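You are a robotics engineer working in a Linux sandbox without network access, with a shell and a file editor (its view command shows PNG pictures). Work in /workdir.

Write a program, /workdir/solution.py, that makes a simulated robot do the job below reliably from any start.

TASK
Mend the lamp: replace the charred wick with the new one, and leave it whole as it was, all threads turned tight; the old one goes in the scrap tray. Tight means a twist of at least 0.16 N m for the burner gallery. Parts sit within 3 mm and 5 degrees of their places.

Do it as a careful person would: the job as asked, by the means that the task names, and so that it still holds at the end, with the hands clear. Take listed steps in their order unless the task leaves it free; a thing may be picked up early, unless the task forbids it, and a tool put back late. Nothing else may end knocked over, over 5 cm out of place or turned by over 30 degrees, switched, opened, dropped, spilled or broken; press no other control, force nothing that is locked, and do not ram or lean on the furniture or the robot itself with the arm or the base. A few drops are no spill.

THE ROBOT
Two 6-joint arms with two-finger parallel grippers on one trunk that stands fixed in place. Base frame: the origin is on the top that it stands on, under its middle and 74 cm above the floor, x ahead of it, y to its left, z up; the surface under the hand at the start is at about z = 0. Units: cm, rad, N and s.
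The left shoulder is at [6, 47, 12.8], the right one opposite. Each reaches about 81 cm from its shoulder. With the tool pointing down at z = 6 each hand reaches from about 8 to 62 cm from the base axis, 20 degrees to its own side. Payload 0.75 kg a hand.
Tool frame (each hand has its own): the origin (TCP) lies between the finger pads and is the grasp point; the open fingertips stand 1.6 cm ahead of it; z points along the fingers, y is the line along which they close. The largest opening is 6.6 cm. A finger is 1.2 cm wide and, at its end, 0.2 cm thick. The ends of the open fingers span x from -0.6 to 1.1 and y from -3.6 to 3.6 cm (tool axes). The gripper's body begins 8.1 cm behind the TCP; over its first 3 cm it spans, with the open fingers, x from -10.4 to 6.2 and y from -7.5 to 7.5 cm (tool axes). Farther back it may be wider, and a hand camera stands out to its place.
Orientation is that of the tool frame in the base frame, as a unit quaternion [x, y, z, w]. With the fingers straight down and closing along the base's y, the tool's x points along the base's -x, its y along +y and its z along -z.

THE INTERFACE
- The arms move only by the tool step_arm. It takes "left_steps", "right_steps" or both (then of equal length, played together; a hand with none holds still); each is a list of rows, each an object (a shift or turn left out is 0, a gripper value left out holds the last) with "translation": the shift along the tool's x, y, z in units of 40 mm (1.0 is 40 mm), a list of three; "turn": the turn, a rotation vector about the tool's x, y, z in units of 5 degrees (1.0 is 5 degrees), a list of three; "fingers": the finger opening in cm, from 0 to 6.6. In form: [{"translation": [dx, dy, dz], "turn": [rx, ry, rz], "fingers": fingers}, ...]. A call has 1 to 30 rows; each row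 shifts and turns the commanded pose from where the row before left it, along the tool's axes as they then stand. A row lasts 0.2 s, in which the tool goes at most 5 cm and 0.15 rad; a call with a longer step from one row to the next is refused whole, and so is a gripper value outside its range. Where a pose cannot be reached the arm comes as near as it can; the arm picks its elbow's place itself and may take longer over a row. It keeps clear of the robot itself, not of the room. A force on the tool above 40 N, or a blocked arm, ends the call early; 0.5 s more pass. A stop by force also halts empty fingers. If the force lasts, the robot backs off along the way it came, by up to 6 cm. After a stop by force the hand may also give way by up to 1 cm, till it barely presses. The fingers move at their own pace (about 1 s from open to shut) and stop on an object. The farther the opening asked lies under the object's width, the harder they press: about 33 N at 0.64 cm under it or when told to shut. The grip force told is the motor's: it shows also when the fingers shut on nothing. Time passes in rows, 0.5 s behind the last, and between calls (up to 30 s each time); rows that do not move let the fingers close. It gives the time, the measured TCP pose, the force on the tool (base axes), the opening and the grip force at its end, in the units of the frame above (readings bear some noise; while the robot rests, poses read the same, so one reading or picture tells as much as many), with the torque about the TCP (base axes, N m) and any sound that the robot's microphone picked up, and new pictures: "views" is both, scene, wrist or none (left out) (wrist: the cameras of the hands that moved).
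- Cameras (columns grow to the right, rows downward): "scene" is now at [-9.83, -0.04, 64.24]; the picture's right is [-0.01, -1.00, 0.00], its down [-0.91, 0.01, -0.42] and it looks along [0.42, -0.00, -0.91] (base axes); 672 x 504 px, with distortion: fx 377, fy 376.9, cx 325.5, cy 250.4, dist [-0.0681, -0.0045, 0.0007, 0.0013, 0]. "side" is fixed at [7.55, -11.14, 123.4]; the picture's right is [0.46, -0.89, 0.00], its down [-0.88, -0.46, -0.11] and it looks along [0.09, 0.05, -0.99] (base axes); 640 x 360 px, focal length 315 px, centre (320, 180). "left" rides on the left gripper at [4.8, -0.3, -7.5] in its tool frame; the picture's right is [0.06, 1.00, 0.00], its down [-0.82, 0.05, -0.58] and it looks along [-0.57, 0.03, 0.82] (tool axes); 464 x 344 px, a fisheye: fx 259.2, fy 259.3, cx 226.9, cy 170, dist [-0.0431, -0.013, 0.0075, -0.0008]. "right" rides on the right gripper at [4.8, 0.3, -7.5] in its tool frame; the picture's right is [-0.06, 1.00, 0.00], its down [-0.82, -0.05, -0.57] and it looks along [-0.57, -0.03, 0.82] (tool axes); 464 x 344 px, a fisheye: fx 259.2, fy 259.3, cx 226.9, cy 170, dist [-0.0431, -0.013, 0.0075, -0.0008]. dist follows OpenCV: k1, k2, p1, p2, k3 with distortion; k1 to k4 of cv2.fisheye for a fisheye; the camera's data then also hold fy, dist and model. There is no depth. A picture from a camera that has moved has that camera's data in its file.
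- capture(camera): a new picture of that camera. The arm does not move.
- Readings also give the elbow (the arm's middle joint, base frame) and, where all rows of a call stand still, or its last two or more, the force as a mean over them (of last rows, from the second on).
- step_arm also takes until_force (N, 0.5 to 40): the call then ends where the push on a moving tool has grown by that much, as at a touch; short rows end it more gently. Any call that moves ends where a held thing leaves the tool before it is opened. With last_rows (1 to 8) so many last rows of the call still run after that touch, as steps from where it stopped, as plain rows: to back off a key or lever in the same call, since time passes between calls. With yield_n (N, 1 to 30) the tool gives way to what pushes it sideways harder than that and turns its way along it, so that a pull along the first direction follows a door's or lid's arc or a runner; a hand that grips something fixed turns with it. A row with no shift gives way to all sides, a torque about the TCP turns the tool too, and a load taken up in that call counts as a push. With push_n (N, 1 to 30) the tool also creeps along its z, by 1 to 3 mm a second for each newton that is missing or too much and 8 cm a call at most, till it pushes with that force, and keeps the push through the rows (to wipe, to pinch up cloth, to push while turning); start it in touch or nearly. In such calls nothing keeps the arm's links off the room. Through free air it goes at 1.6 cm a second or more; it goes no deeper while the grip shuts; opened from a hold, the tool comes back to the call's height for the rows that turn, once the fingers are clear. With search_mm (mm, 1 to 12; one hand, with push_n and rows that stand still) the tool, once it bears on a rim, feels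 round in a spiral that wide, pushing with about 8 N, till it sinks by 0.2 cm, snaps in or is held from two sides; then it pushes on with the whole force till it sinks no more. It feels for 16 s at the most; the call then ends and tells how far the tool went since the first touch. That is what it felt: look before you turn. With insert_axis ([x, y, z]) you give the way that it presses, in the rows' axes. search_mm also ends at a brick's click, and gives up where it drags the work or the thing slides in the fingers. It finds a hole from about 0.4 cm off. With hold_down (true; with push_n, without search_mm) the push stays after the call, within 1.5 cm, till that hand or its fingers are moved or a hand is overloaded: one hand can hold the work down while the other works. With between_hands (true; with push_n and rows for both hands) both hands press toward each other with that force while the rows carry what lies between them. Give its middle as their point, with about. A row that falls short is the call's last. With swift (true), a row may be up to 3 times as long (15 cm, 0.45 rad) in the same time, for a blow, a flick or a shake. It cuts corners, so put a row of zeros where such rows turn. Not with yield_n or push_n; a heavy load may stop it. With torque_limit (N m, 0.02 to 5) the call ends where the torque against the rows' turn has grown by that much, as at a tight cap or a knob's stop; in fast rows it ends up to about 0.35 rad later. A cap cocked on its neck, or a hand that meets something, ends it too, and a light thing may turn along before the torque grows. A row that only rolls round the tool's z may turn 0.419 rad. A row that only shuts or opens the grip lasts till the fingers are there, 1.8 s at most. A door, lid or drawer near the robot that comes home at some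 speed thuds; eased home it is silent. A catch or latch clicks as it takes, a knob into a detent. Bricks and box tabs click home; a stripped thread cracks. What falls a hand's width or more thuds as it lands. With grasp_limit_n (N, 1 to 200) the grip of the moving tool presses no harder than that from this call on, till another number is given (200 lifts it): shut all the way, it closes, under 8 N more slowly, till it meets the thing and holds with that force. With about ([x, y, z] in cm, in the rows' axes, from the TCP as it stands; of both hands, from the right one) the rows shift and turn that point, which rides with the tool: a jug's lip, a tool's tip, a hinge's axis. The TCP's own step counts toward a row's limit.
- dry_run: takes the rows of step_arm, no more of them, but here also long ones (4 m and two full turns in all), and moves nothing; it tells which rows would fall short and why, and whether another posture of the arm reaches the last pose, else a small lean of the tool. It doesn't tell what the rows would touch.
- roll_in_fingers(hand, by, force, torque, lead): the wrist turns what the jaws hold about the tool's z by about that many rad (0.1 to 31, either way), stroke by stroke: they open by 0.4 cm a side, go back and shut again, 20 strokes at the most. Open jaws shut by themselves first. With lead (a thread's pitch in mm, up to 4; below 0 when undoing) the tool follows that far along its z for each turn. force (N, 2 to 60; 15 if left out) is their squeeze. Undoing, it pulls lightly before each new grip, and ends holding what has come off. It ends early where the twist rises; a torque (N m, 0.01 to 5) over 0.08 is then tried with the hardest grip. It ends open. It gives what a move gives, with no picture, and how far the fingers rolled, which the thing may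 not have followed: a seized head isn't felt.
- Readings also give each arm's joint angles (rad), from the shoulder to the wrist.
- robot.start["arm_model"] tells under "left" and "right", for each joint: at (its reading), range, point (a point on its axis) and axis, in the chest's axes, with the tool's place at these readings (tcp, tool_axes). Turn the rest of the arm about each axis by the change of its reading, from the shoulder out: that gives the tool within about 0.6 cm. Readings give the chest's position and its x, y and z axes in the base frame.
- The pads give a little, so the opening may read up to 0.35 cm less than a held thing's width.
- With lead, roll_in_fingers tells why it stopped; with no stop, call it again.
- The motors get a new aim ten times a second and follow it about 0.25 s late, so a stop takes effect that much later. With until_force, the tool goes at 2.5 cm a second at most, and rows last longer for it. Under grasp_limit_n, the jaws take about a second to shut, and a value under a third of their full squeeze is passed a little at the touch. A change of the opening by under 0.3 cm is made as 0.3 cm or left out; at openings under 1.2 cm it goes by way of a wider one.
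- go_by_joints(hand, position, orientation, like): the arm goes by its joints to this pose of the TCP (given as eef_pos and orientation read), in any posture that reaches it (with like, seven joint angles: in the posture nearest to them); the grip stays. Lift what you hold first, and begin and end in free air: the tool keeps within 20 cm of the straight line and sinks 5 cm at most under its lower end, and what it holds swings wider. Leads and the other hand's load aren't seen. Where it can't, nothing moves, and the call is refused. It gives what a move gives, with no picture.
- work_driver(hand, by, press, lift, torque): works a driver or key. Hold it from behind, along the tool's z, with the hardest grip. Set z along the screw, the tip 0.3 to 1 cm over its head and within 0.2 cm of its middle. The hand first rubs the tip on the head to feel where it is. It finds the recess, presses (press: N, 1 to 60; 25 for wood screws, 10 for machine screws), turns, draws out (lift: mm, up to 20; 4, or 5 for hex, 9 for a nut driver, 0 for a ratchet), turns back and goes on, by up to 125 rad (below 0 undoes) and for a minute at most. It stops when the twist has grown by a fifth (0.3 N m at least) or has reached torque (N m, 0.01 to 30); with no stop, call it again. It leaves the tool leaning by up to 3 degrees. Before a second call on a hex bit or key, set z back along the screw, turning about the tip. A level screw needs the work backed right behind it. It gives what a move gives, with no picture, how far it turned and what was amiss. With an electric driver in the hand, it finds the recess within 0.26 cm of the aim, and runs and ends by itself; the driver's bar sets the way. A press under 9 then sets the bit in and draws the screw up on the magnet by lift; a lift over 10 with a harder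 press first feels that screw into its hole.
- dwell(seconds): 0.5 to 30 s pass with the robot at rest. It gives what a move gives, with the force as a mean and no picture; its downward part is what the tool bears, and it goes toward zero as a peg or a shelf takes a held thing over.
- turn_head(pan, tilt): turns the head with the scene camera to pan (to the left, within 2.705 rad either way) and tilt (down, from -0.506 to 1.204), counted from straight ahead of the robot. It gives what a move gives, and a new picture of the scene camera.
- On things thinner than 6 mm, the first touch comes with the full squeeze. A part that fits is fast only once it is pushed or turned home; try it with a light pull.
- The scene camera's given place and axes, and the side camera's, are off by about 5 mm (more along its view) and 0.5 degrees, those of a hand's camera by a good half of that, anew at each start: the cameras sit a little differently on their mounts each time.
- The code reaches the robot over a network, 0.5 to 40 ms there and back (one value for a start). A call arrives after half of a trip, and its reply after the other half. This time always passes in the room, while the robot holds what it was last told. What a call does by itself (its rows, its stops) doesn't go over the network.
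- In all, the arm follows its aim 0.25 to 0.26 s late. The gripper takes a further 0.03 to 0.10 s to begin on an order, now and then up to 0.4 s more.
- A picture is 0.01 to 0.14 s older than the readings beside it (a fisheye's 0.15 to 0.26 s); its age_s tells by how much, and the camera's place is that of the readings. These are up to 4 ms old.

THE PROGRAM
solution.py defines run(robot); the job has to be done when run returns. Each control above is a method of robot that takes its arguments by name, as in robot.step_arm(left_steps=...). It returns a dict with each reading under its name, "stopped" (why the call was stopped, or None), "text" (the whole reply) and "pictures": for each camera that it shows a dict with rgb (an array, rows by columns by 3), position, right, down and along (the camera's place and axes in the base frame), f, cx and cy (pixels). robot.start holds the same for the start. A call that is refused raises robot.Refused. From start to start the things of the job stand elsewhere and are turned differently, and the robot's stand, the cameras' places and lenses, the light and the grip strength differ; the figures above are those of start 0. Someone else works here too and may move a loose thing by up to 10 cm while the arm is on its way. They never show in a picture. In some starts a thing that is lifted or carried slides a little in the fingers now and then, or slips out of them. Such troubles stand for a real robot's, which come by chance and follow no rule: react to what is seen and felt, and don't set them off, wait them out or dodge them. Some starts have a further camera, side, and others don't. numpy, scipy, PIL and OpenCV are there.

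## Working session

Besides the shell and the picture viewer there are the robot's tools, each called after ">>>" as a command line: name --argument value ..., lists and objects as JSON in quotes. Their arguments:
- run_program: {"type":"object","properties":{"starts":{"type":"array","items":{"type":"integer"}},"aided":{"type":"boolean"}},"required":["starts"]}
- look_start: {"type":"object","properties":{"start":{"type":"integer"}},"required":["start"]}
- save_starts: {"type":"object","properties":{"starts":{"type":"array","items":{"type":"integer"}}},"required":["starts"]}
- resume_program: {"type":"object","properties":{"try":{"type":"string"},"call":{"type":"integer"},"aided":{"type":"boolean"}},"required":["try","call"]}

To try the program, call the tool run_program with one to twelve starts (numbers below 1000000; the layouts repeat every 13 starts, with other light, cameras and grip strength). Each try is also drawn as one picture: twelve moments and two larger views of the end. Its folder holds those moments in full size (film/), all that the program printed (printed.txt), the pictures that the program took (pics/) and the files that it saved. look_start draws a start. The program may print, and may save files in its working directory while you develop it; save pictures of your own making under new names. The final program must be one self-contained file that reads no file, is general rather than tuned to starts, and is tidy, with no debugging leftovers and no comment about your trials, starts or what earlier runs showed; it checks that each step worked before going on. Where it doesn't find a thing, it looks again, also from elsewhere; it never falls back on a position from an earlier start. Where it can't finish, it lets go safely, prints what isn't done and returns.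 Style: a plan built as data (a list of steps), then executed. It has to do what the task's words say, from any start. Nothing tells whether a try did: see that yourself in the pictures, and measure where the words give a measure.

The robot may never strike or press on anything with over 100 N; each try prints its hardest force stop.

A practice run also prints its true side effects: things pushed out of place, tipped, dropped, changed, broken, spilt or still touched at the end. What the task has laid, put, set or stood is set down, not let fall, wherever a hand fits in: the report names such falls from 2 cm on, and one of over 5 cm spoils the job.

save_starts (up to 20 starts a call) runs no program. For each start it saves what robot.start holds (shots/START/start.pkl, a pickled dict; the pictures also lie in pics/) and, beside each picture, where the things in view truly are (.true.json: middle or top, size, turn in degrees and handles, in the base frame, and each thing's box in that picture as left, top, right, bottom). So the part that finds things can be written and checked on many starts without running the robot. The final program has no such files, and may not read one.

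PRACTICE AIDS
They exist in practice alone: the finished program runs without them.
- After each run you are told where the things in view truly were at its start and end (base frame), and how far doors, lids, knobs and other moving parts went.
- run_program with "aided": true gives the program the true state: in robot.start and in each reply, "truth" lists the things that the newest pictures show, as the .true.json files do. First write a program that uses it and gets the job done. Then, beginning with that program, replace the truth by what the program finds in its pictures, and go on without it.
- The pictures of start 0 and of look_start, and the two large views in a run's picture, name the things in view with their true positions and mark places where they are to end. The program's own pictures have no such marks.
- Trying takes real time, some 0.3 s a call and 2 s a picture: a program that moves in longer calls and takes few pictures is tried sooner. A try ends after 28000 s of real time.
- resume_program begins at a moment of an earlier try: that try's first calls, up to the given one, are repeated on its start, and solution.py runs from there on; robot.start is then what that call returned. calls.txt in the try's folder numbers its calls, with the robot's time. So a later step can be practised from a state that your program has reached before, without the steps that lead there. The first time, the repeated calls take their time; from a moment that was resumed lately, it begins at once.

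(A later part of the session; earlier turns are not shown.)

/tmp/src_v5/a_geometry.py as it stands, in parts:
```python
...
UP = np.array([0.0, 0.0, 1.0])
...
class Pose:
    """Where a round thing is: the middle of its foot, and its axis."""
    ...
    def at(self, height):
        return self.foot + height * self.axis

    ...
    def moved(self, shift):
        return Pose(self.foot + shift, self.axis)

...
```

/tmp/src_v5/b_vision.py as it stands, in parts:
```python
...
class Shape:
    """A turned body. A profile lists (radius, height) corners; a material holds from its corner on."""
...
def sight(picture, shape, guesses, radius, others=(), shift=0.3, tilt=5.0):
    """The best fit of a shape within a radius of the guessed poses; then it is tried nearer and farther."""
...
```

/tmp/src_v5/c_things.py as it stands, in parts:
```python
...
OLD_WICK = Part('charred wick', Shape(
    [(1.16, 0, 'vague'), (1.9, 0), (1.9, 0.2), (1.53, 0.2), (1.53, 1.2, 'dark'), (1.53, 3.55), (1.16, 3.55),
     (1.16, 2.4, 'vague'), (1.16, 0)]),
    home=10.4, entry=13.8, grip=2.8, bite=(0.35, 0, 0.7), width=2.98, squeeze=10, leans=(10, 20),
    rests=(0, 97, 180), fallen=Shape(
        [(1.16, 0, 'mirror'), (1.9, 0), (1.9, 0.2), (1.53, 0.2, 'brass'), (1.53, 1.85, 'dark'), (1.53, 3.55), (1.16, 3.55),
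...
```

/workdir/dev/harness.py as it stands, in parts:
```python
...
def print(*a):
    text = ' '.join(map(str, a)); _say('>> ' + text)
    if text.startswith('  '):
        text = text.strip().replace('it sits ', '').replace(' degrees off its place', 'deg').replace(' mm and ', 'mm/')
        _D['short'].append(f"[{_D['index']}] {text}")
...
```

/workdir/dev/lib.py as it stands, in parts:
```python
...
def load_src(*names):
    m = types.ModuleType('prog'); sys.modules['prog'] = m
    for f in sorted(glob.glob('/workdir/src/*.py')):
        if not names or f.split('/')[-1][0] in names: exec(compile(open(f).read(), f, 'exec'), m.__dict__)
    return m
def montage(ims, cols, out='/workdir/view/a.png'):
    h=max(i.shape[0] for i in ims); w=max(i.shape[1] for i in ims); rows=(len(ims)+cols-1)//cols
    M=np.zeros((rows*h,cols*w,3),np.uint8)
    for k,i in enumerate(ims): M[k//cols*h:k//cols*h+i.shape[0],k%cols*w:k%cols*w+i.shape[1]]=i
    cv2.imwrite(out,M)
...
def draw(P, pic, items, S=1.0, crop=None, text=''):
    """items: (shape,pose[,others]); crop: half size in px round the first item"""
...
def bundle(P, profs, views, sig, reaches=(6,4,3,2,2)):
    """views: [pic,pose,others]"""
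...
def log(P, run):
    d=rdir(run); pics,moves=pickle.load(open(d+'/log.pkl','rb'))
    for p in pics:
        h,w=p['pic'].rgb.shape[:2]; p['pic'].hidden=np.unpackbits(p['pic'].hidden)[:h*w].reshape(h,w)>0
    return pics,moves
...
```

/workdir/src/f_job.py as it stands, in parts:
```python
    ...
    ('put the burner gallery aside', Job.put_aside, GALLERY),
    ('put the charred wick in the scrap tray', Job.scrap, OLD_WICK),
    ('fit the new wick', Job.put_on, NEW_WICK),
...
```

View /workdir/view/a.png

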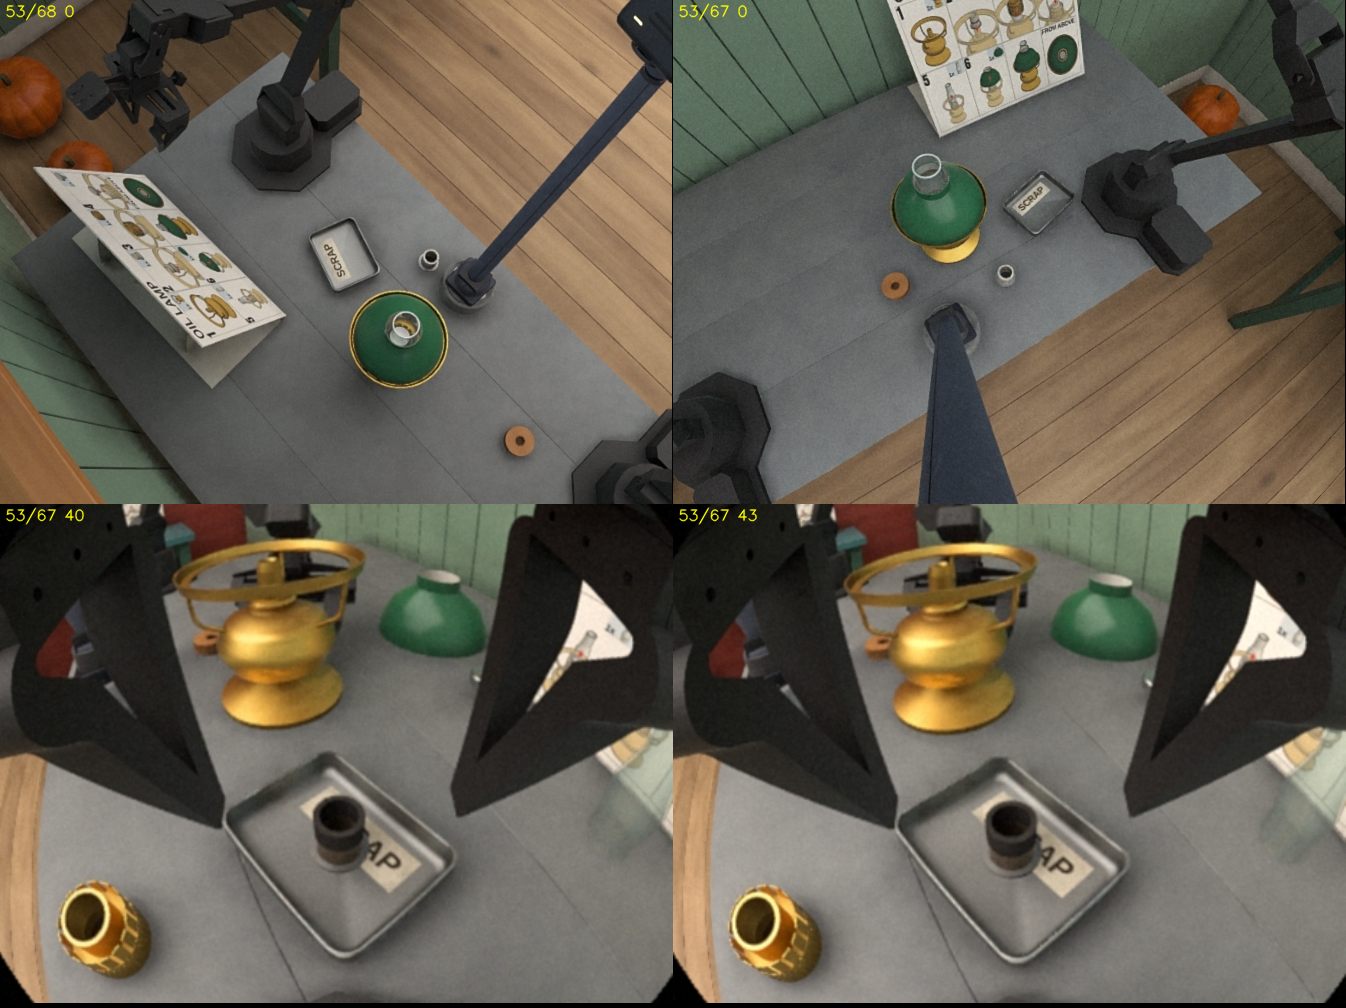

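```bash
cd /workdir/dev; cat > t17.py <<'EOF'
from lib import *
P=load_src(); UP=P.UP
runs=[d.split('/')[-1].replace('_start','/') for d in sorted(glob.glob('/workdir/runs/044_*')+glob.glob('/workdir/runs/053_*'))]
for run in runs:
    pics,_=log(P,run); out=[]
    for i,p in enumerate(pics):
        f=[x for x in p['fits'] if x[0]=='charred wick']
        if not f or p['side']!='right': continue
        n,_,s,place,frame=f[0]; pic=p['pic']; t=p['truth'].get('charred wick')
        if not t: continue
        g=P.Pose(np.array(t['centre'])-1.78*UP,UP); r=[]
        for sh in (P.OLD_WICK.shape,P.OLD_WICK.fallen):
            a=P.sight(pic,sh,[g.moved(k*UP) for k in (0,-.4,.4)],1.5,[],0.7,2.0)
            r.append(f"n{a.count} {a.share:.2f} dz{a.at(1.78)[2]-t['centre'][2]:+.2f}")
        out.append(('H ' if p['held']=='charred wick' else 'T ')+' / '.join(r))
    print(run,' | '.join(out))
EOF
python t17.py; sed -n '1,/^def find_pattern/p' ../src/b_vision.py
```

```text
044/20 H n25 1.00 dz+0.01 / n86 0.60 dz-0.06 | H n26 1.00 dz-0.13 / n92 0.63 dz-0.06 | T n22 0.96 dz+0.38 / n67 0.73 dz-0.21 | T n21 1.00 dz-0.04 / n71 0.81 dz-0.13
044/21 H n26 1.00 dz+0.13 / n89 0.62 dz-0.12 | H n28 1.00 dz-0.09 / n90 0.64 dz+0.02 | T n15 0.65 dz-0.55 / n63 0.72 dz-0.46 | T n15 0.62 dz+0.91 / n57 0.64 dz-0.45
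044/22 H n26 0.93 dz-0.17 / n91 0.59 dz-0.14 | H n28 1.00 dz-0.03 / n94 0.61 dz+0.06 | T n24 0.96 dz+0.54 / n69 0.74 dz-0.00 | T n19 0.83 dz-0.04 / n75 0.82 dz-0.03
044/23 H n26 1.00 dz+0.02 / n96 0.64 dz-0.14 | H n27 1.00 dz-0.05 / n94 0.61 dz+0.08 | T n20 0.83 dz-0.34 / n69 0.75 dz+0.23 | T n20 0.83 dz-0.51 / n68 0.76 dz-0.01
044/24 H n26 1.00 dz-0.11 / n93 0.61 dz-0.08 | H n26 1.00 dz-0.12 / n94 0.60 dz+0.03 | T n24 1.00 dz-0.11 / n66 0.76 dz-0.33 | T n16 0.76 dz-0.42 / n70 0.80 dz-0.18
044/25 H n26 1.00 dz-0.03 / n96 0.69 dz+0.01 | H n27 1.00 dz-0.09 / n86 0.62 dz-0.04 | T n19 0.79 dz-0.41 / n61 0.68 dz-0.21 | T n19 0.83 dz-0.15 / n63 0.71 dz-0.28
044/26 H n29 1.00 dz+0.01 / n89 0.59 dz+0.02 | H n30 1.00 dz-0.04 / n100 0.66 dz+0.13 | T n19 0.79 dz+0.13 / n61 0.65 dz+0.26 | T n18 0.72 dz-0.59 / n64 0.68 dz+0.16
044/27 H n27 1.00 dz-0.06 / n105 0.78 dz-0.12 | H n28 1.00 dz-0.08 / n91 0.66 dz-0.00 | T n20 0.91 dz+0.10 / n71 0.80 dz-0.06
044/28 H n26 1.00 dz-0.01 / n94 0.69 dz-0.18 | H n27 1.00 dz-0.25 / n90 0.65 dz+0.04 | T n19 0.79 dz-0.33 / n68 0.76 dz-0.18 | T n23 0.92 dz+0.64 / n70 0.76 dz+0.02
044/29 H n24 1.00 dz-0.02 / n92 0.61 dz-0.08 | H n31 0.97 dz+0.56 / n102 0.68 dz-0.04 | T n18 0.75 dz-0.39 / n75 0.84 dz-0.16 | T n19 0.79 dz-0.30 / n67 0.74 dz-0.03
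044/30 H n29 1.00 dz+0.05 / n102 0.68 dz-0.05 | H n29 1.00 dz-0.01 / n103 0.68 dz-0.05 | T n21 0.95 dz+0.04 / n76 0.83 dz-0.07 | T n21 0.95 dz-0.60 / n77 0.85 dz-0.02
044/31 H n25 1.00 dz-0.01 / n85 0.57 dz+0.04 | H n25 1.00 dz-0.12 / n91 0.62 dz-0.09 | T n15 0.71 dz-0.36 / n64 0.73 dz-0.17 | T n17 0.81 dz-0.88 / n60 0.71 dz-0.28
053/58 H n28 1.00 dz-0.03 / n91 0.61 dz-0.00 | H n28 1.00 dz-0.01 / n105 0.70 dz-0.07 | T n18 0.82 dz-1.02 / n64 0.70 dz-0.18 | T n19 0.79 dz-0.77 / n69 0.75 dz-0.24
053/61 H n26 1.00 dz-0.09 / n86 0.61 dz-0.13 | H n27 1.00 dz-0.13 / n84 0.60 dz+0.03 | T n22 0.96 dz+0.20 / n75 0.82 dz+0.01 | T n21 0.95 dz-0.32 / n74 0.80 dz+0.07
053/62 H n23 0.88 dz-0.29 / n91 0.58 dz-0.07 | H n26 0.93 dz+0.11 / n92 0.61 dz-0.01 | T n16 0.73 dz-0.38 / n72 0.81 dz-0.07 | T n16 0.73 dz-0.33 / n58 0.65 dz+0.04
053/63 H n29 1.00 dz-0.02 / n104 0.70 dz-0.13 | H n29 1.00 dz-0.01 / n95 0.63 dz-0.01 | T n18 0.75 dz-0.22 / n73 0.78 dz+0.07 | T n19 0.76 dz-0.45 / n75 0.79 dz+0.00
053/64 H n27 0.96 dz-0.07 / n88 0.61 dz-0.14 | H n27 1.00 dz-0.06 / n94 0.63 dz+0.06 | T n18 0.78 dz+0.25 / n65 0.71 dz-0.04 | T n18 0.75 dz-0.23 / n67 0.74 dz-0.04
053/65 H n27 1.00 dz+0.10 / n92 0.59 dz+0.05 | H n27 1.00 dz+0.07 / n99 0.63 dz+0.03 | T n17 0.74 dz-0.34 / n64 0.70 dz+0.14 | T n19 0.83 dz-0.99 / n63 0.71 dz-0.15
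053/66 H n27 1.00 dz-0.23 / n88 0.65 dz-0.22 | H n26 1.00 dz-0.11 / n92 0.67 dz+0.02 | T n19 0.86 dz+0.40 / n72 0.79 dz+0.13 | T n18 0.82 dz-0.11 / n66 0.75 dz-0.16
053/67 H n25 1.00 dz-0.12 / n97 0.64 dz-0.15 | H n24 0.96 dz+0.13 / n111 0.72 dz-0.00 | T n21 1.00 dz-0.00 / n61 0.68 dz-0.01 | T n0 0.00 dz+0.00 / n0 0.00 dz+0.00
053/68 H n25 1.00 dz+0.14 / n95 0.61 dz+0.05 | H n30 0.91 dz+0.43 / n100 0.64 dz+0.01 | T n23 0.96 dz-0.09 / n67 0.75 dz-0.20 | T n23 1.00 dz-0.11 / n69 0.77 dz-0.24
053/69 H n28 1.00 dz+0.11 / n95 0.61 dz+0.00 | H n29 1.00 dz-0.05 / n94 0.59 dz-0.04 | T n19 0.83 dz-0.82 / n72 0.78 dz-0.28 | T n23 0.88 dz-0.22 / n72 0.77 dz-0.30
053/70 H n26 1.00 dz-0.09 / n85 0.61 dz-0.11 | H n28 1.00 dz-0.20 / n102 0.74 dz-0.03 | T n17 0.77 dz-0.21 / n59 0.67 dz-0.22 | T n16 0.76 dz-0.08 / n63 0.71 dz-0.26 | T n20 0.77 dz-0.61 / n74 0.71 dz-0.13 | T n28 1.00 dz-0.06 / n84 0.80 dz-0.04 | T n27 1.00 dz-0.32 / n47 0.47 dz-0.77 | T n17 1.00 dz+0.28 / n53 0.77 dz-0.42 | T n16 1.00 dz-0.31 / n55 0.81 dz+0.17 | T n16 1.00 dz+0.17 / n45 0.63 dz-0.59 | T n0 0.00 dz+0.00 / n0 0.00 dz+0.00 | T n18 1.00 dz+0.09 / n58 0.84 dz-0.24 | T n18 1.00 dz-0.52 / n38 0.54 dz+0.47 | T n26 1.00 dz-0.10 / n69 0.68 dz-0.25 | T n26 1.00 dz-0.09 / n78 0.76 dz-0.16 | T n22 0.76 dz-0.71 / n46 0.47 dz-2.16
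053/72 H n27 1.00 dz+0.13 / n87 0.58 dz+0.03 | H n28 1.00 dz+0.16 / n86 0.57 dz-0.00 | T n14 0.67 dz-0.83 / n63 0.71 dz-0.44 | T n21 1.00 dz-0.46 / n61 0.70 dz-0.46 | T n28 1.00 dz+0.10 / n80 0.74 dz-0.19 | T n28 1.00 dz-0.13 / n62 0.58 dz-0.28 | T n18 0.95 dz+0.21 / n45 0.66 dz-0.65 | T n16 0.94 dz-0.19 / n45 0.65 dz-0.88 | T n14 0.93 dz-0.55 / n31 0.44 dz-1.05 | T n0 0.00 dz+0.00 / n0 0.00 dz+0.00 | T n15 1.00 dz+0.12 / n37 0.63 dz-0.92 | T n18 1.00 dz-0.26 / n35 0.47 dz-1.00 | T n15 0.68 dz-0.65 / n57 0.69 dz-0.57 | T n21 0.75 dz-0.40 / n80 0.75 dz-0.15 | T n27 0.93 dz-0.16 / n42 0.39 dz-0.77 | T n22 0.96 dz-0.25 / n66 0.72 dz-0.44
# ---------------------------------------------------------------- cameras and outlines

class Picture:
    """A picture with its camera's place and lens."""

    def __init__(self, data):
        self.rgb = data['rgb']
        self.place = np.array(data['position'], float)
        self.frame = Rotation.from_matrix(np.array([data['right'], data['down'], data['along']]).T).as_matrix()
        self.focal = np.array([data['f'], data.get('fy', data['f'])])
        self.centre = np.array([data['cx'], data['cy']])
        self.fisheye = data.get('model') == 'fisheye'
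        self.dist = np.array(data.get('dist', [0] * 5), float)
        self.size = np.array(self.rgb.shape[1::-1])
        self.hidden = np.zeros(self.rgb.shape[:2], bool)

    def seen_from(self, place, frame):
        other = copy.copy(self)
        other.place, other.frame = place, frame
        return other

    def masked(self, mask):
        other = copy.copy(self)
        other.hidden = self.hidden | (cv2.resize(mask.astype(np.uint8), self.rgb.shape[1::-1]) > 0)
        return other

    def blurred(self, sigma):
        return cv2.GaussianBlur(self.rgb.astype(np.float32), (0, 0), sigma)

    def _radial(self, square):
        k = self.dist
        if self.fisheye:
            return 1 + square * (k[0] + square * (k[1] + square * (k[2] + square * k[3])))
        return 1 + square * (k[0] + square * (k[1] + square * k[4]))

    def _distort(self, local):
        if self.fisheye:
            r = np.maximum(np.hypot(local[..., 0], local[..., 1]), 1e-9)
            angle = np.arctan2(r, local[..., 2])
            return local[..., :2] * (angle * self._radial(np.minimum(angle, 1.5) ** 2) / r)[..., None]
        x, y = np.moveaxis(local[..., :2] / np.maximum(local[..., 2:], 1e-3), -1, 0)
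        square = x * x + y * y
        gain, (p1, p2) = self._radial(np.minimum(square, 2.5)), self.dist[2:4]
        return np.stack([x * gain + 2 * p1 * x * y + p2 * (square + 2 * x * x),
                         y * gain + 2 * p2 * x * y + p1 * (square + 2 * y * y)], -1)

    def pixels(self, points):
        return self._distort((points - self.place) @ self.frame) * self.focal + self.centre

    def rays(self, pixels):
        bent = (np.asarray(pixels, float) - self.centre) / self.focal
        if self.fisheye:
            angle = r = np.maximum(norm(bent, axis=-1, keepdims=True), 1e-9)
            for _ in range(10):
                angle = r / self._radial(angle ** 2)
            local = np.concatenate([bent * np.sin(angle) / r, np.cos(angle)], -1)
        else:
            local = np.concatenate([bent, np.ones_like(bent[..., :1])], -1)
            for _ in range(10):
                local[..., :2] += bent - self._distort(local)
        return local / norm(local, axis=-1, keepdims=True) @ self.frame.T

    def on_level(self, pixels, height):
        rays = self.rays(pixels)
        return self.place + rays * (height - self.place[2]) / np.minimum(rays[..., 2:], -1e-3)

    def shows(self, pixels):
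        index = np.clip(np.round(pixels), 0, self.size - 1).astype(int)
        inside = ((pixels > 3) & (pixels < self.size - 4)).all(-1)
        return inside & ~self.hidden[index[..., 1], index[..., 0]]


# An edge between two materials is sought in the difference of their tints (R, G, B).
# Edges of 'vague' surfaces are not used; those of mirroring ones may have either sign.
TINTS = {'plain': (0, 0, 0), 'vague': (0, 0, 0), 'mirror': (0, 0, 0), 'bevel': (0, 0, 0),
         'brass': (1, 0, -1), 'gilt': (1.5, 0.5, -0.5), 'green': (-1, 1, 0), 'blue': (-1.3, -0.3, 0.7),
         'white': (0.5, 0.5, 0.5), 'dark': (-0.5, -0.5, -0.5)}
MATERIALS = list(TINTS)
TINT = np.array(list(TINTS.values()), float)
VAGUE = MATERIALS.index('vague')
MIRRORING = [MATERIALS.index('mirror'), MATERIALS.index('bevel')]
GREY = np.full(3, 3 ** -0.5)


class Shape:
    """A turned body. A profile lists (radius, height) corners; a material holds from its corner on."""

    def __init__(self, *profiles):
        self.profiles = profiles
        bands, material = [], 'plain'
        for profile in profiles:
            for a, b in zip(profile, profile[1:]):
                material = a[2] if len(a) > 2 else material
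                bands.append((*a[:2], b[0], b[1] + 1e-3 * (abs(b[1] - a[1]) < 1e-3), MATERIALS.index(material)))
        self.bands = np.array(bands)
        self.circles = np.unique([c[:2] for profile in profiles for c in profile if c[0] > 0], axis=0)
        self.radius, self.height = self.circles.max(0)

    def carrying(self, other, height):
        raised = [[(c[0], c[1] + height, *c[2:]) for c in profile] for profile in other.profiles]
        return Shape(*self.profiles, *raised)

    def resting(self, place, tilt, yaw):
        """Its pose when its middle is over a place and it rests at that height, tipped toward a yaw (degrees)."""
        axis = tool_frame(yaw, 180 - tilt)[..., 2]
        lowest = (np.stack([-norm(axis[..., :2], axis=-1), axis[..., 2]], -1) @ self.circles.T).min(-1, keepdims=True)
        return Pose(place - axis * [1, 1, 0] * self.height / 2 - lowest * UP, axis)

    def skin(self, count):
        """Points spread evenly over its outside, the ends closed, and their normals."""
        heights = np.linspace(0.01, self.height - 0.01, 60)
        r0, z0, r1, z1, _ = self.bands.T
        share = (heights[:, None] - z0) / (z1 - z0)
        radii = np.where((share >= 0) & (share <= 1), r0 + share * (r1 - r0), 0).max(1)
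        profile = np.c_[np.r_[0, radii, 0], np.r_[0, heights, self.height]]
        profile = np.linspace(profile[:-1], profile[1:], 20, axis=1, endpoint=False).reshape(-1, 2)
        steps = np.diff(profile, axis=0)
        areas = np.cumsum(norm(steps, axis=1) * profile[1:, 0])
        index = np.searchsorted(areas, (np.arange(count) + 0.5) / count * areas[-1])
        out, (r, z), (dr, dz) = level(137.5 * np.arange(count)), profile[index].T[..., None], steps[index].T[..., None]
        return r * out + z * UP, (dz * out - dr * UP) / np.hypot(dr, dz)

    def hit(self, pose, eye, rays):
        """How far each ray goes till it meets the body, and the material there."""
        frame = frame_along(pose.axis)
        o, d = (eye - pose.foot) @ frame, rays @ frame
        r0, z0, r1, z1, material = self.bands.T
        slope = (r1 - r0) / (z1 - z0)
        wide = r0 + slope * (o[2] - z0)
        a = (d[:, :2] ** 2).sum(1, keepdims=True) - (d[:, 2:] * slope) ** 2
        b = (d[:, :2] @ o[:2])[:, None] - d[:, 2:] * wide * slope
        square = b * b - a * (o[:2] @ o[:2] - wide * wide)
        a = np.where(np.abs(a) < 1e-12, 1e-12, a)
        reach = np.full(a.shape, np.inf)
        for sign in (-1, 1):
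            t = (sign * np.sqrt(np.maximum(square, 0)) - b) / a
            along = (o[2] + t * d[:, 2:] - z0) / (z1 - z0)
            reach = np.minimum(reach, np.where((square > 0) & (along >= 0) & (along <= 1) & (t > 0), t, np.inf))
        nearest = reach.min(1)
        return nearest, np.where(np.isfinite(nearest), material[reach.argmin(1)], 0).astype(int)

    def curves(self, eye, spacing):
        """Points and tangents on the circles and silhouettes, `spacing` rad apart as seen from the eye."""
        points, tangents = [], []
        for r, z in self.circles:
            count = int(np.clip(2 * np.pi * r / norm(eye - z * UP) / spacing, 16, 200))
            a = np.arange(count) * 2 * np.pi / count
            points.append(np.c_[r * np.cos(a), r * np.sin(a), np.full(count, z)])
            tangents.append(np.c_[-np.sin(a), np.cos(a), np.zeros(count)])
        for r0, z0, r1, z1, _ in self.bands:
            cosine = (r0 + (r1 - r0) / (z1 - z0) * (eye[2] - z0)) / max(norm(eye[:2]), 1e-6)
            for sign in (-1, 1) if abs(cosine) < 1 else ():
                out = level(np.degrees(np.arctan2(eye[1], eye[0]) + sign * np.arccos(cosine)))
                start, run = r0 * out + z0 * UP, (r1 - r0) * out + (z1 - z0) * UP
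                count = int(norm(np.cross(run, start - eye)) / norm(start - eye) ** 2 / spacing + 0.5)
                points.append(start + (np.arange(count)[:, None] + 0.5) / max(count, 1) * run)
                tangents.append(np.tile(run / norm(run), (count, 1)))
        return np.vstack(points), np.vstack(tangents)


@dataclass
class Edges:
    """Points of an outline: in space, in the picture, their normals there, and what the edge looks like."""
    points: np.ndarray
    pixels: np.ndarray
    normals: np.ndarray
    tints: np.ndarray
    either_sign: np.ndarray

    def only(self, keep):
        return Edges(*(values[keep] for values in vars(self).values()))


def normals_of(picture, points, tangents):
    along = picture.pixels(points + 0.01 * tangents) - picture.pixels(points)
    return along[..., ::-1] * [1, -1] / np.maximum(norm(along, axis=-1, keepdims=True), 1e-12)


def outline(picture, shape, pose, others=(), gap=4.0):
    """The edges that a shape turns to the camera; `others` are the (shape, pose) round it."""
    frame, eye = frame_along(pose.axis), picture.place
    points, tangents = shape.curves((eye - pose.foot) @ frame, gap / picture.focal[0])
    points, tangents = points @ frame.T + pose.foot, tangents @ frame.T
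    reach = norm(points - eye, axis=1)
    open_to_view = shape.hit(pose, eye, (points - eye) / reach[:, None])[0] > reach - 0.15
    points, tangents, reach = points[open_to_view], tangents[open_to_view], reach[open_to_view]
    pixels, normals = picture.pixels(points), normals_of(picture, points, tangents)
    sides, covered = [], np.zeros(len(points), bool)
    for shift in (-0.4, 0.4):
        rays = picture.rays(np.clip(pixels + shift * normals, -100, picture.size + 100))
        depth, material = shape.hit(pose, eye, rays)
        for other, other_pose in others:
            other_depth, other_material = other.hit(other_pose, eye, rays)
            covered |= other_depth < reach - 0.1
            material, depth = np.where(other_depth < depth, other_material, material), np.minimum(depth, other_depth)
        sides.append(material)
    tints = TINT[sides[1]] - TINT[sides[0]]
    either_sign = np.isin(sides, MIRRORING).any(0) & (norm(tints, axis=1) < 1.2)
    tints[either_sign] = GREY
    usable = (sides[0] != sides[1]) & (np.array(sides) != VAGUE).all(0) & (norm(tints, axis=1) > 0.1) & ~covered
    tints /= np.maximum(norm(tints, axis=1, keepdims=True), 1e-9)
    return Edges(points, pixels, normals, tints, either_sign).only(usable)


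def sample(image, pixels):
    pixels = pixels.astype(np.float32)
    return cv2.remap(image, pixels[..., 0], pixels[..., 1], cv2.INTER_CUBIC, borderMode=cv2.BORDER_REPLICATE)


def seek_edges(image, edges, reach, floor=2.0):
    """For each point, the pixel of the best edge within reach along its normal, and its strength (0: none)."""
    shifts = np.arange(-reach - 1, reach + 1.01, 0.5)
    line = edges.pixels[:, None] + shifts[:, None] * edges.normals[:, None]
    aside = edges.normals[:, None, ::-1] * [1, -1]
    values = np.einsum('nsc,nc->ns', sum(sample(image, line + k * aside) for k in (-1.2, 0, 1.2)) / 3, edges.tints)
    slope = values[:, 2:] - values[:, :-2]
    slope[edges.either_sign] = np.abs(slope[edges.either_sign])
    before, here, after, shifts = slope[:, :-2], slope[:, 1:-1], slope[:, 2:], shifts[2:-2]
    peaks = (here >= before) & (here > after) & (here > floor)
    merit = peaks * np.sqrt(np.abs(here)) * np.exp(-(shifts / reach) ** 2)
    best = np.arange(len(merit)), merit.argmax(1)
    a, b, c, found = before[best], here[best], after[best], peaks[best]
    shift = np.where(found, shifts[best[1]] + 0.25 * (a - c) / np.minimum(a - 2 * b + c, -1e-6), 0)
    return edges.pixels + shift[:, None] * edges.normals, b * found


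@dataclass
class Sighting(Pose):
    """A fitted pose, with how many of the outline's points met an edge, and their share."""
    count: int = 0
    share: float = 0.0


def fit_shape(picture, shape, pose, others=(), reach=8, shift=2.0, tilt=5.0):
    """Pull the outline onto the picture's edges; shift (cm) and tilt (degrees) tell how sure the pose is."""
    image, middle = picture.blurred(0.6), 0.7 * shape.height
    first, trust = pose, np.r_[np.ones(3) / np.square(shift), np.ones(2) / np.radians(tilt) ** 2]
    for reach in [r for r in (12, 8, 6, 4, 3) if r <= reach] + [2, 2]:
        edges = outline(picture, shape, pose, others)
        edges = edges.only(picture.shows(edges.pixels))
        if len(edges.points) < 8:
            return Sighting(first.foot, first.axis)
        targets, strength = seek_edges(image, edges, reach)
        arms = edges.points - pose.at(middle)
        for round_ in range(4):
            points, across = arms + pose.at(middle), frame_along(pose.axis)[:, :2]
            pixels = picture.pixels(points)
            miss = ((targets - pixels) * edges.normals).sum(1)
            pull = np.stack([((picture.pixels(points + 1e-3 * e) - pixels) * edges.normals).sum(1) * 1e3
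                             for e in np.eye(3)], 1)
            jac = np.c_[pull, np.cross(arms, pull) @ across]
            weight = np.minimum(strength / 8, 1) / (1 + (miss / max(0.5, reach / (2 + round_))) ** 2) ** 2
            back = np.r_[first.at(middle) - pose.at(middle), np.cross(pose.axis, first.axis) @ across]
            move = np.linalg.solve((jac.T * weight) @ jac + np.diag(trust), (jac.T * weight) @ miss + trust * back)
            turn = turn_by(across @ move[3:])
            arms, axis = arms @ turn.T, turn @ pose.axis
            pose = Pose(pose.at(middle) + move[:3] - middle * axis, axis)
    met = (strength > 0) & (np.abs(miss) < 1)
    return Sighting(pose.foot, pose.axis, int(met.sum()), float(met.mean()))


def slopes_of(picture, blur):
    return np.stack([cv2.Sobel(picture.blurred(blur), cv2.CV_32F, *way) for way in ((1, 0), (0, 1))], -1) * blur / 8


def match_scores(picture, slopes, edges, shifts):
    """How well an outline meets the picture's slopes when it is moved by each of the shifts."""
    pixels = picture.pixels(edges.points + shifts[:, None])
    u, v = np.moveaxis(np.clip(np.round(pixels), 0, picture.size - 1).astype(int), -1, 0)
    slope = np.einsum('snck,nc->snk', slopes[v, u], edges.tints.astype(np.float32))
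    across = (slope * edges.normals).sum(-1)
    along = np.abs((slope * edges.normals[:, ::-1] * [1, -1]).sum(-1))
    across = np.where(edges.either_sign, np.abs(across), across) - 0.7 * along
    shown = picture.shows(pixels)
    return (np.clip(across / 6, -1 / 3, 1) * shown).sum(1) / (shown.sum(1) + 1) ** 0.7


def search_shape(pictures, shape, guesses, radius, others=(), least_blur=0.8):
    """Slide a shape on its level within a radius of each guessed pose; the poses where it matches, best first."""
    cell = min(norm(guesses[0].at(shape.height) - picture.place) / picture.focal[0] for picture in pictures)
    blur = float(np.clip(shape.radius / cell / 16, least_blur, 2.5))
    step, patch, found = 1.3 * blur * cell, max(2.0, 45 * cell), []
    slopes = [slopes_of(picture, blur) for picture in pictures]
    for guess in guesses:
        near = []
        for centre in disc_points(guess.foot, radius + 0.7 * patch, 1.4 * patch):
            shifts, scores = disc_points(np.zeros(3), patch, step), []
            shifts = shifts[norm(centre + shifts - guess.foot, axis=1) <= radius]
            for picture, slope in zip(pictures, slopes) if len(shifts) else ():
                edges = outline(picture, shape, Pose(centre, guess.axis), others, gap=3 * blur)
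                if len(edges.points) >= 8 and picture.shows(edges.pixels).any():
                    scores.append(match_scores(picture, slope, edges, shifts))
            if scores:
                near.append((sum(scores).max(), Pose(centre + shifts[sum(scores).argmax()], guess.axis)))
        found += [(score, pose) for score, pose in near
                  if not any(more > score and norm(pose.foot - other.foot) < 0.7 * shape.radius for more, other in near)]
    return [pose for _, pose in sorted(found, key=lambda item: -item[0])]


def sight(picture, shape, guesses, radius, others=(), shift=0.3, tilt=5.0):
    """The best fit of a shape within a radius of the guessed poses; then it is tried nearer and farther."""
    def best_of(poses, reach):
        fits = [fit_shape(picture, shape, pose, others, reach, shift, tilt) for pose in poses]
        return max(fits, key=lambda fit: fit.share * fit.count ** 0.3, default=Sighting(guesses[0].foot, UP))

    away, tried = guesses[0].at(shape.height) - picture.place, len(guesses) * (3 if radius > 2.5 else 1)
    best = best_of(search_shape([picture], shape, guesses, radius, others)[:tried],
                   int(np.clip(shape.radius * picture.focal[0] / norm(away) / 6, 3, 12)))
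    ray = best.at(shape.height) - picture.place
    return best_of([best.moved(depth * shift * ray / norm(ray)) for depth in (0, -0.6, 0.6, -1.2, 1.2, -1.8, 1.8)], 2)


def sight_in_all(pictures, shape, guesses, radius):
    """The (score, Pose) at which a shape's outline matches best in several pictures together."""
    slopes, found, middle = [slopes_of(picture, 0.8) for picture in pictures], [(0.0, guesses[0])], shape.height / 2
    for pose in search_shape(pictures, shape, guesses, radius, least_blur=1.2 if radius < 6 else 2)[:30]:
        fits = [fit_shape(picture, shape, pose, (), max(3, 1.7 * shape.radius), shape.radius / 12, 4) for picture in pictures]
        scores = [match_scores(picture, slope, outline(picture, shape, fit), np.zeros((1, 3)))
                  for picture, slope, fit in zip(pictures, slopes, fits)]
        axis = sum(fit.axis for fit in fits)
        centre = np.median([fit.at(middle) for fit in fits], 0)
        found.append((np.mean(scores), Pose(centre - middle * axis / norm(axis), axis / norm(axis))))
    return max(found, key=lambda item: item[0])


def glassiness(picture):
    """How much (-1 to 1) each pixel has the green tinge of glass rather than the grey of the bench."""
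    colours = picture.blurred(1.2) + 4
    grey = ~picture.hidden & (colours.min(2) > 0.75 * colours.max(2))
    ratios = colours / np.median(colours[grey], 0) if grey.any() else colours
    green, pale = ratios @ [-0.62, 0.8, -0.18] / np.maximum(ratios.mean(2), 0.6), ratios.min(2) / ratios.max(2)
    return np.where(pale < 0.4, -1, np.clip(green / 0.02 - 1, np.where(pale < 0.85, 0, -1), 1) * (pale > 0.55))


def sight_glass(pictures, shape, rests, spread):
    """The (score, Pose) in which a shape covers most glass; the best rests (x, y, z, tilt, yaw) are varied in turn."""
    def scores_of(rests, count):
        pose, frames = shape.resting(rests[:, :3], *rests.T[3:]), tool_frame(rests[:, 4], 180 - rests[:, 3])
        points, normals = (vectors @ np.swapaxes(frames, 1, 2) for vectors in shape.skin(count))
        points, total = points + pose.foot[:, None], 0
        for picture, image in zip(pictures, images):
            pixels, rays = picture.pixels(points), points - picture.place
            u, v = np.moveaxis(np.clip(np.round(pixels), 0, picture.size - 1).astype(int), -1, 0)
            facing = np.abs((rays * normals).sum(-1)) / norm(rays, axis=-1)
            total += 2 * (image[v, u] * picture.shows(pixels) * facing).mean(1)
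        return total / len(pictures)

    images, random = [glassiness(picture) for picture in pictures], np.random.default_rng(0)
    scores = np.concatenate([scores_of(batch, 55) for batch in np.array_split(rests, 40)])
    for width in np.geomspace(1, 0.15, 10):
        best = rests[np.argsort(-scores)[:int(80 * width)]]
        rests = np.vstack([best] + [best + width * random.normal(0, spread, best.shape) for _ in range(15)])
        scores = scores_of(rests, 377)
    rest = rests[scores.argmax()]
    return scores.max(), shape.resting(rest[:3], *rest[3:])


def top_view(picture, centre, half, height, cell):
    """The picture laid on a level: colours (rows along x), where they are valid, and the places of the cells."""
    ticks = np.arange(-half, half + cell / 2, cell)
    places = flat(centre) + np.stack(np.meshgrid(ticks, ticks, [height], indexing='ij'), -1)[:, :, 0]
    pixels = picture.pixels(places)
    return np.maximum(sample(picture.blurred(0.6), pixels), 0), picture.shows(pixels), places


def find_pattern(picture, patches, centre, radius, height, yaws, cell, bench):
```

```bash
cd /workdir/dev; cat > t18.py <<'EOF'
from lib import *
P=load_src(); UP=P.UP
def cases(runs):
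    for run in runs:
        pics,_=log(P,run); k=0
        for i,p in enumerate(pics):
            f=[x for x in p['fits'] if x[0]=='charred wick']; t=p['truth'].get('charred wick')
            if f and p['side']=='right' and t and k<4:
                k+=1; yield run,i,p,P.Pose(np.array(t['centre'])-1.78*UP,UP)
if __name__=='__main__':
    ims=[]
    for run,i,p,g in cases(['53/67','53/72','44/21']):
        sh=P.OLD_WICK.fallen; a=P.sight(p['pic'],sh,[g.moved(k*UP) for k in (0,-.4,.4)],1.5,[],0.7,2.0)
        c=55 if p['held'] else 36
        ims.append(cv2.resize(draw(P,p['pic'],[(sh,a)],330/2/c,c,f'{run} {i} {a.count} {a.share:.2f}'),(330,330)))
    montage(ims,4)
EOF
python t18.py
```

```text
(no output)
```

View /workdir/view/a.png

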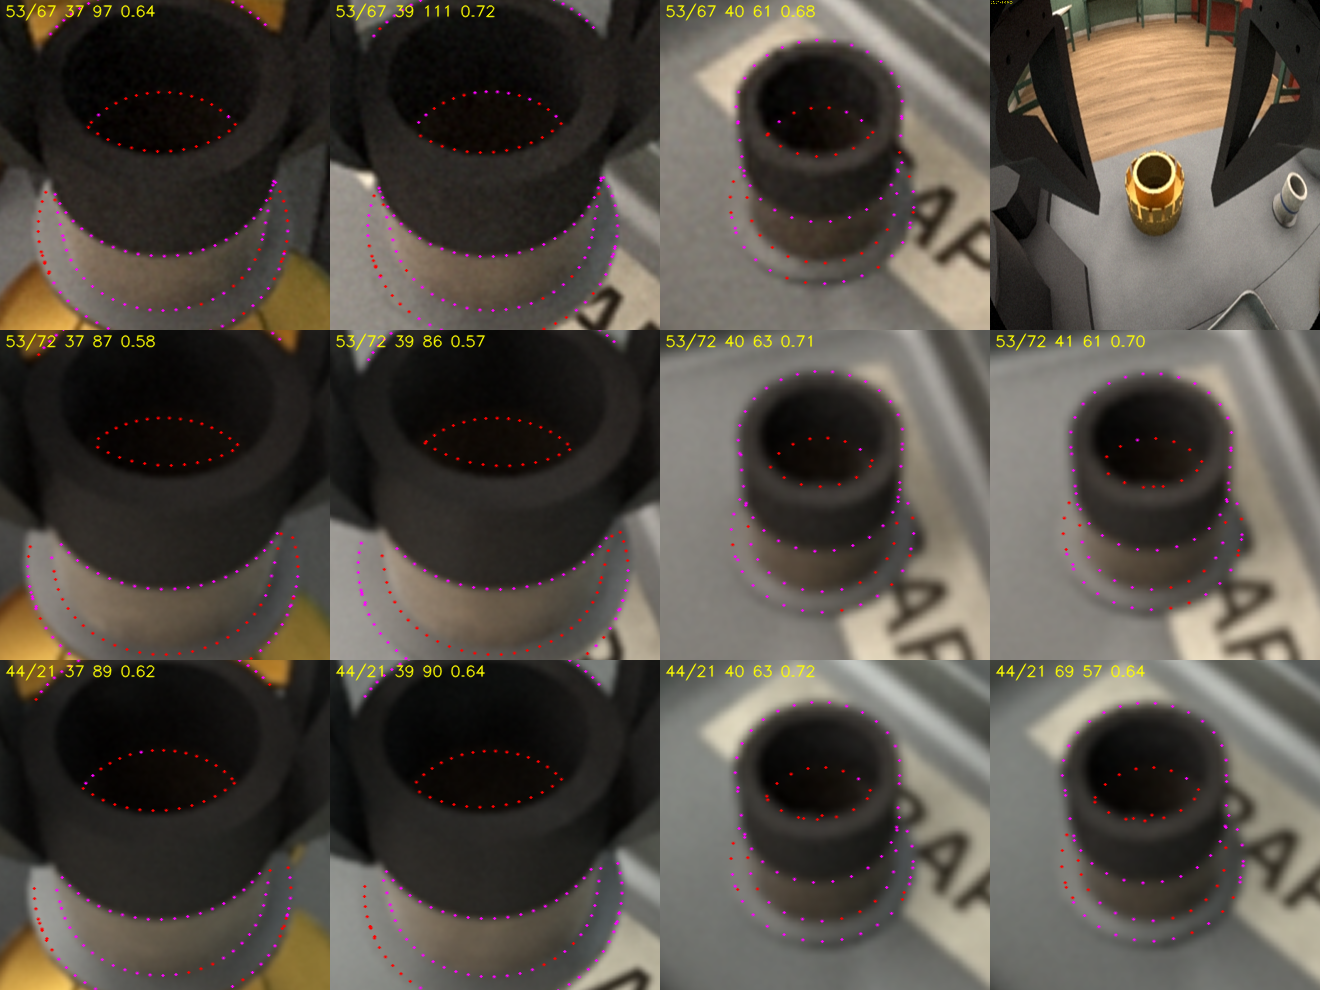

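```bash
cd /workdir/dev; cat > t19.py <<'EOF'
from t18 import *
runs=[d.split('/')[-1].replace('_start','/') for d in sorted(glob.glob('/workdir/runs/044_*')+glob.glob('/workdir/runs/053_*'))]
prof=[(1.16, 0, 'mirror'), (1.9, 0), (1.9, 0.2), (1.53, 0.2, 'brass'), (1.53, 1.85, 'dark'), (1.53, 3.55), (1.16, 3.55), (1.16, 0)]
sh=P.Shape(prof); views=[]
for run,i,p,g in cases(runs):
    a=P.sight(p['pic'],sh,[g.moved(k*UP) for k in (0,-.4,.4)],1.5,[],0.7,2.0)
    if a.count>30: views.append([p['pic'],a,[],dict(shift=.3,tilt=2)])
print(len(views), np.percentile([v[1].share for v in views],[0,10,50,90]), np.percentile([v[1].count for v in views],[0,10,50,90]))
new=bundle(P,[prof],views,lambda r,z:(1e-4 if (r,z)==(1.53,3.55) else .05,1e-4 if z==3.55 else .1),(3,2,2))
print(np.percentile([v[1].share for v in views],[0,10,50,90]), np.percentile([v[1].count for v in views],[0,10,50,90]))
EOF
python t19.py
cd /workdir; cat runs/044_*/detail.txt runs/053_*/detail.txt | python -c "
import sys,re,collections,numpy as np
S=collections.defaultdict(list); step=None
for l in sys.stdin:
    m=re.match(r'== (\d+)',l)
    if m: step=int(m.group(1))
    m=re.match(r'\s+(sight[\d.]+|fit) #\S+ ([a-z ]+): .* n=(\d+) share=([\d.]+)',l)
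    if m and m.group(1) not in ('sight12.0','sight25','sight42'): S[(m.group(2),m.group(1),step)].append((int(m.group(3)),float(m.group(4))))
for k,v in sorted(S.items()):
    v=np.array(v); print(k,len(v),'n',np.sort(v[:,0])[:3].astype(int),int(np.median(v[:,0])),'share',np.sort(v[:,1])[:4],np.median(v[:,1]).round(2))
"
```

```text
94 [0.69 0.72 0.79 0.9 ] [56.  59.3 85.  96.7]
3 share 0.789; 2 share 0.847; 2 share 0.856; 
(1.15±0.04,-0.03±0.07)  (1.91±0.01,-0.06±0.02)  (1.94±0.00,0.22±0.01)  (1.50±0.01,0.27±0.02)  (1.52±0.00,1.91±0.01)  (1.53±0.00,3.55±0.00)  (1.17±0.05,3.55±0.00)  (1.15±0.04,-0.03±0.07)
[[(1.15, -0.03, 'mirror'), (1.91, -0.06), (1.94, 0.22), (1.5, 0.27, 'brass'), (1.52, 1.91, 'dark'), (1.53, 3.55), (1.17, 3.55), (1.15, -0.03)]]
[0.73 0.78 0.85 0.93] [ 54.   59.   86.5 111. ]
('burner gallery', 'sight0.8', 7) 24 n [170 180 180] 199 share [0.88 0.88 0.88 0.89] 0.92
('burner gallery', 'sight0.8', 8) 27 n [206 207 218] 238 share [0.71 0.71 0.72 0.73] 0.8
('burner gallery', 'sight0.8', 11) 46 n [169 175 187] 226 share [0.74 0.74 0.75 0.77] 0.88
('burner gallery', 'sight1.0', 11) 22 n [122 122 124] 130 share [0.85 0.87 0.88 0.88] 0.9
('burner gallery', 'sight1.0', 12) 22 n [88 96 96] 102 share [0.84 0.84 0.85 0.86] 0.89
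('burner gallery', 'sight2.0', 8) 24 n [171 173 174] 181 share [0.86 0.87 0.89 0.89] 0.9
('burner gallery', 'sight2.0', 11) 24 n [ 30  38 171] 180 share [0.14 0.2  0.88 0.89] 0.9
('charred wick', 'sight0.8', 9) 48 n [24 25 25] 27 share [0.88 0.89 0.91 0.93] 1.0
('charred wick', 'sight2.0', 9) 25 n [14 15 16] 20 share [0.64 0.67 0.68 0.71] 0.83
('charred wick', 'sight2.0', 17) 22 n [15 16 16] 19 share [0.7  0.71 0.73 0.75] 0.82
('chimney', 'sight0.8', 4) 61 n [123 123 128] 176 share [0.62 0.62 0.63 0.63] 0.85
('chimney', 'sight0.8', 15) 65 n [138 138 139] 184 share [0.61 0.62 0.66 0.66] 0.92
('chimney', 'sight1.0', 4) 24 n [165 167 168] 172 share [0.96 0.97 0.97 0.98] 0.98
('chimney', 'sight1.0', 15) 22 n [159 168 169] 174 share [0.97 0.97 0.97 0.97] 0.98
('chimney', 'sight2.0', 4) 24 n [127 130 131] 148 share [0.75 0.76 0.76 0.78] 0.84
('chimney', 'sight2.0', 15) 22 n [133 138 140] 146 share [0.77 0.79 0.79 0.8 ] 0.84
('flame spreader', 'sight0.8', 6) 48 n [80 82 82] 87 share [0.89 0.89 0.91 0.91] 0.96
('flame spreader', 'sight0.8', 13) 57 n [74 75 75] 87 share [0.82 0.82 0.83 0.85] 0.95
('flame spreader', 'sight1.0', 13) 22 n [90 91 93] 97 share [0.83 0.85 0.85 0.87] 0.9
('flame spreader', 'sight2.0', 6) 24 n [81 86 89] 96 share [0.8  0.83 0.84 0.84] 0.89
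('flame spreader', 'sight2.0', 13) 22 n [88 90 90] 96 share [0.81 0.83 0.84 0.85] 0.88
('lamp', 'fit', 3) 24 n [314 320 321] 340 share [0.85 0.86 0.88 0.88] 0.9
('lamp', 'fit', 4) 24 n [171 176 177] 190 share [0.94 0.95 0.96 0.98] 0.99
('lamp', 'fit', 5) 24 n [306 316 337] 375 share [0.65 0.71 0.74 0.74] 0.81
('lamp', 'fit', 6) 24 n [380 381 388] 403 share [0.93 0.93 0.94 0.94] 0.96
('lamp', 'fit', 7) 96 n [453 454 455] 483 share [0.95 0.95 0.95 0.95] 0.97
('lamp', 'fit', 9) 24 n [433 440 448] 464 share [0.93 0.94 0.94 0.94] 0.96
('lamp', 'fit', 10) 57 n [248 275 285] 337 share [0.86 0.87 0.87 0.88] 0.95
('lamp', 'fit', 11) 45 n [245 261 265] 328 share [0.92 0.92 0.93 0.93] 0.95
('lamp', 'fit', 12) 112 n [399 409 454] 484 share [0.87 0.87 0.93 0.94] 0.97
('lamp', 'fit', 13) 57 n [282 294 311] 344 share [0.9  0.9  0.92 0.93] 0.97
('lamp', 'fit', 15) 53 n [104 108 109] 138 share [0.92 0.96 0.96 0.97] 1.0
('lamp', 'fit', 16) 59 n [68 71 71] 229 share [0.61 0.64 0.68 0.69] 0.91
('lamp', 'sight3', 5) 1 n [306] 306 share [0.65] 0.65
('lamp', 'sight3', 16) 2 n [214 231] 222 share [0.55 0.62] 0.58
('lamp', 'sight32', 0) 24 n [183 193 225] 245 share [0.87 0.94 0.95 0.95] 0.96
('lamp', 'sight4', 1) 96 n [261 268 268] 321 share [0.73 0.75 0.75 0.75] 0.91
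('lamp', 'sight4', 2) 96 n [214 219 220] 310 share [0.66 0.67 0.68 0.69] 0.88
('lamp', 'sight7', 1) 24 n [263 264 266] 291 share [0.91 0.91 0.91 0.92] 0.93
('lamp', 'sight7', 2) 24 n [232 259 267] 280 share [0.81 0.82 0.84 0.84] 0.9
('new wick', 'sight0.8', 10) 57 n [102 102 104] 122 share [0.78 0.78 0.8  0.82] 0.9
('new wick', 'sight1.0', 10) 23 n [104 106 106] 111 share [0.91 0.94 0.95 0.95] 0.97
('new wick', 'sight2.0', 10) 26 n [12 16 25] 107 share [0.12 0.14 0.21 0.92] 0.96
('shade', 'fit', 16) 27 n [142 143 145] 151 share [0.76 0.77 0.77 0.78] 0.81
('shade', 'sight0.8', 3) 49 n [221 227 229] 268 share [0.78 0.79 0.8  0.81] 0.94
('shade', 'sight0.8', 16) 64 n [225 228 232] 265 share [0.8  0.81 0.81 0.82] 0.93
('shade', 'sight1.0', 3) 24 n [166 173 175] 195 share [0.73 0.74 0.74 0.74] 0.78
('shade', 'sight1.0', 16) 5 n [187 192 194] 194 share [0.73 0.75 0.76 0.81] 0.76
('shade', 'sight2.0', 3) 25 n [216 217 219] 225 share [0.96 0.96 0.97 0.97] 0.99
('shade', 'sight2.0', 16) 23 n [214 214 218] 226 share [0.96 0.96 0.97 0.97] 0.99
```

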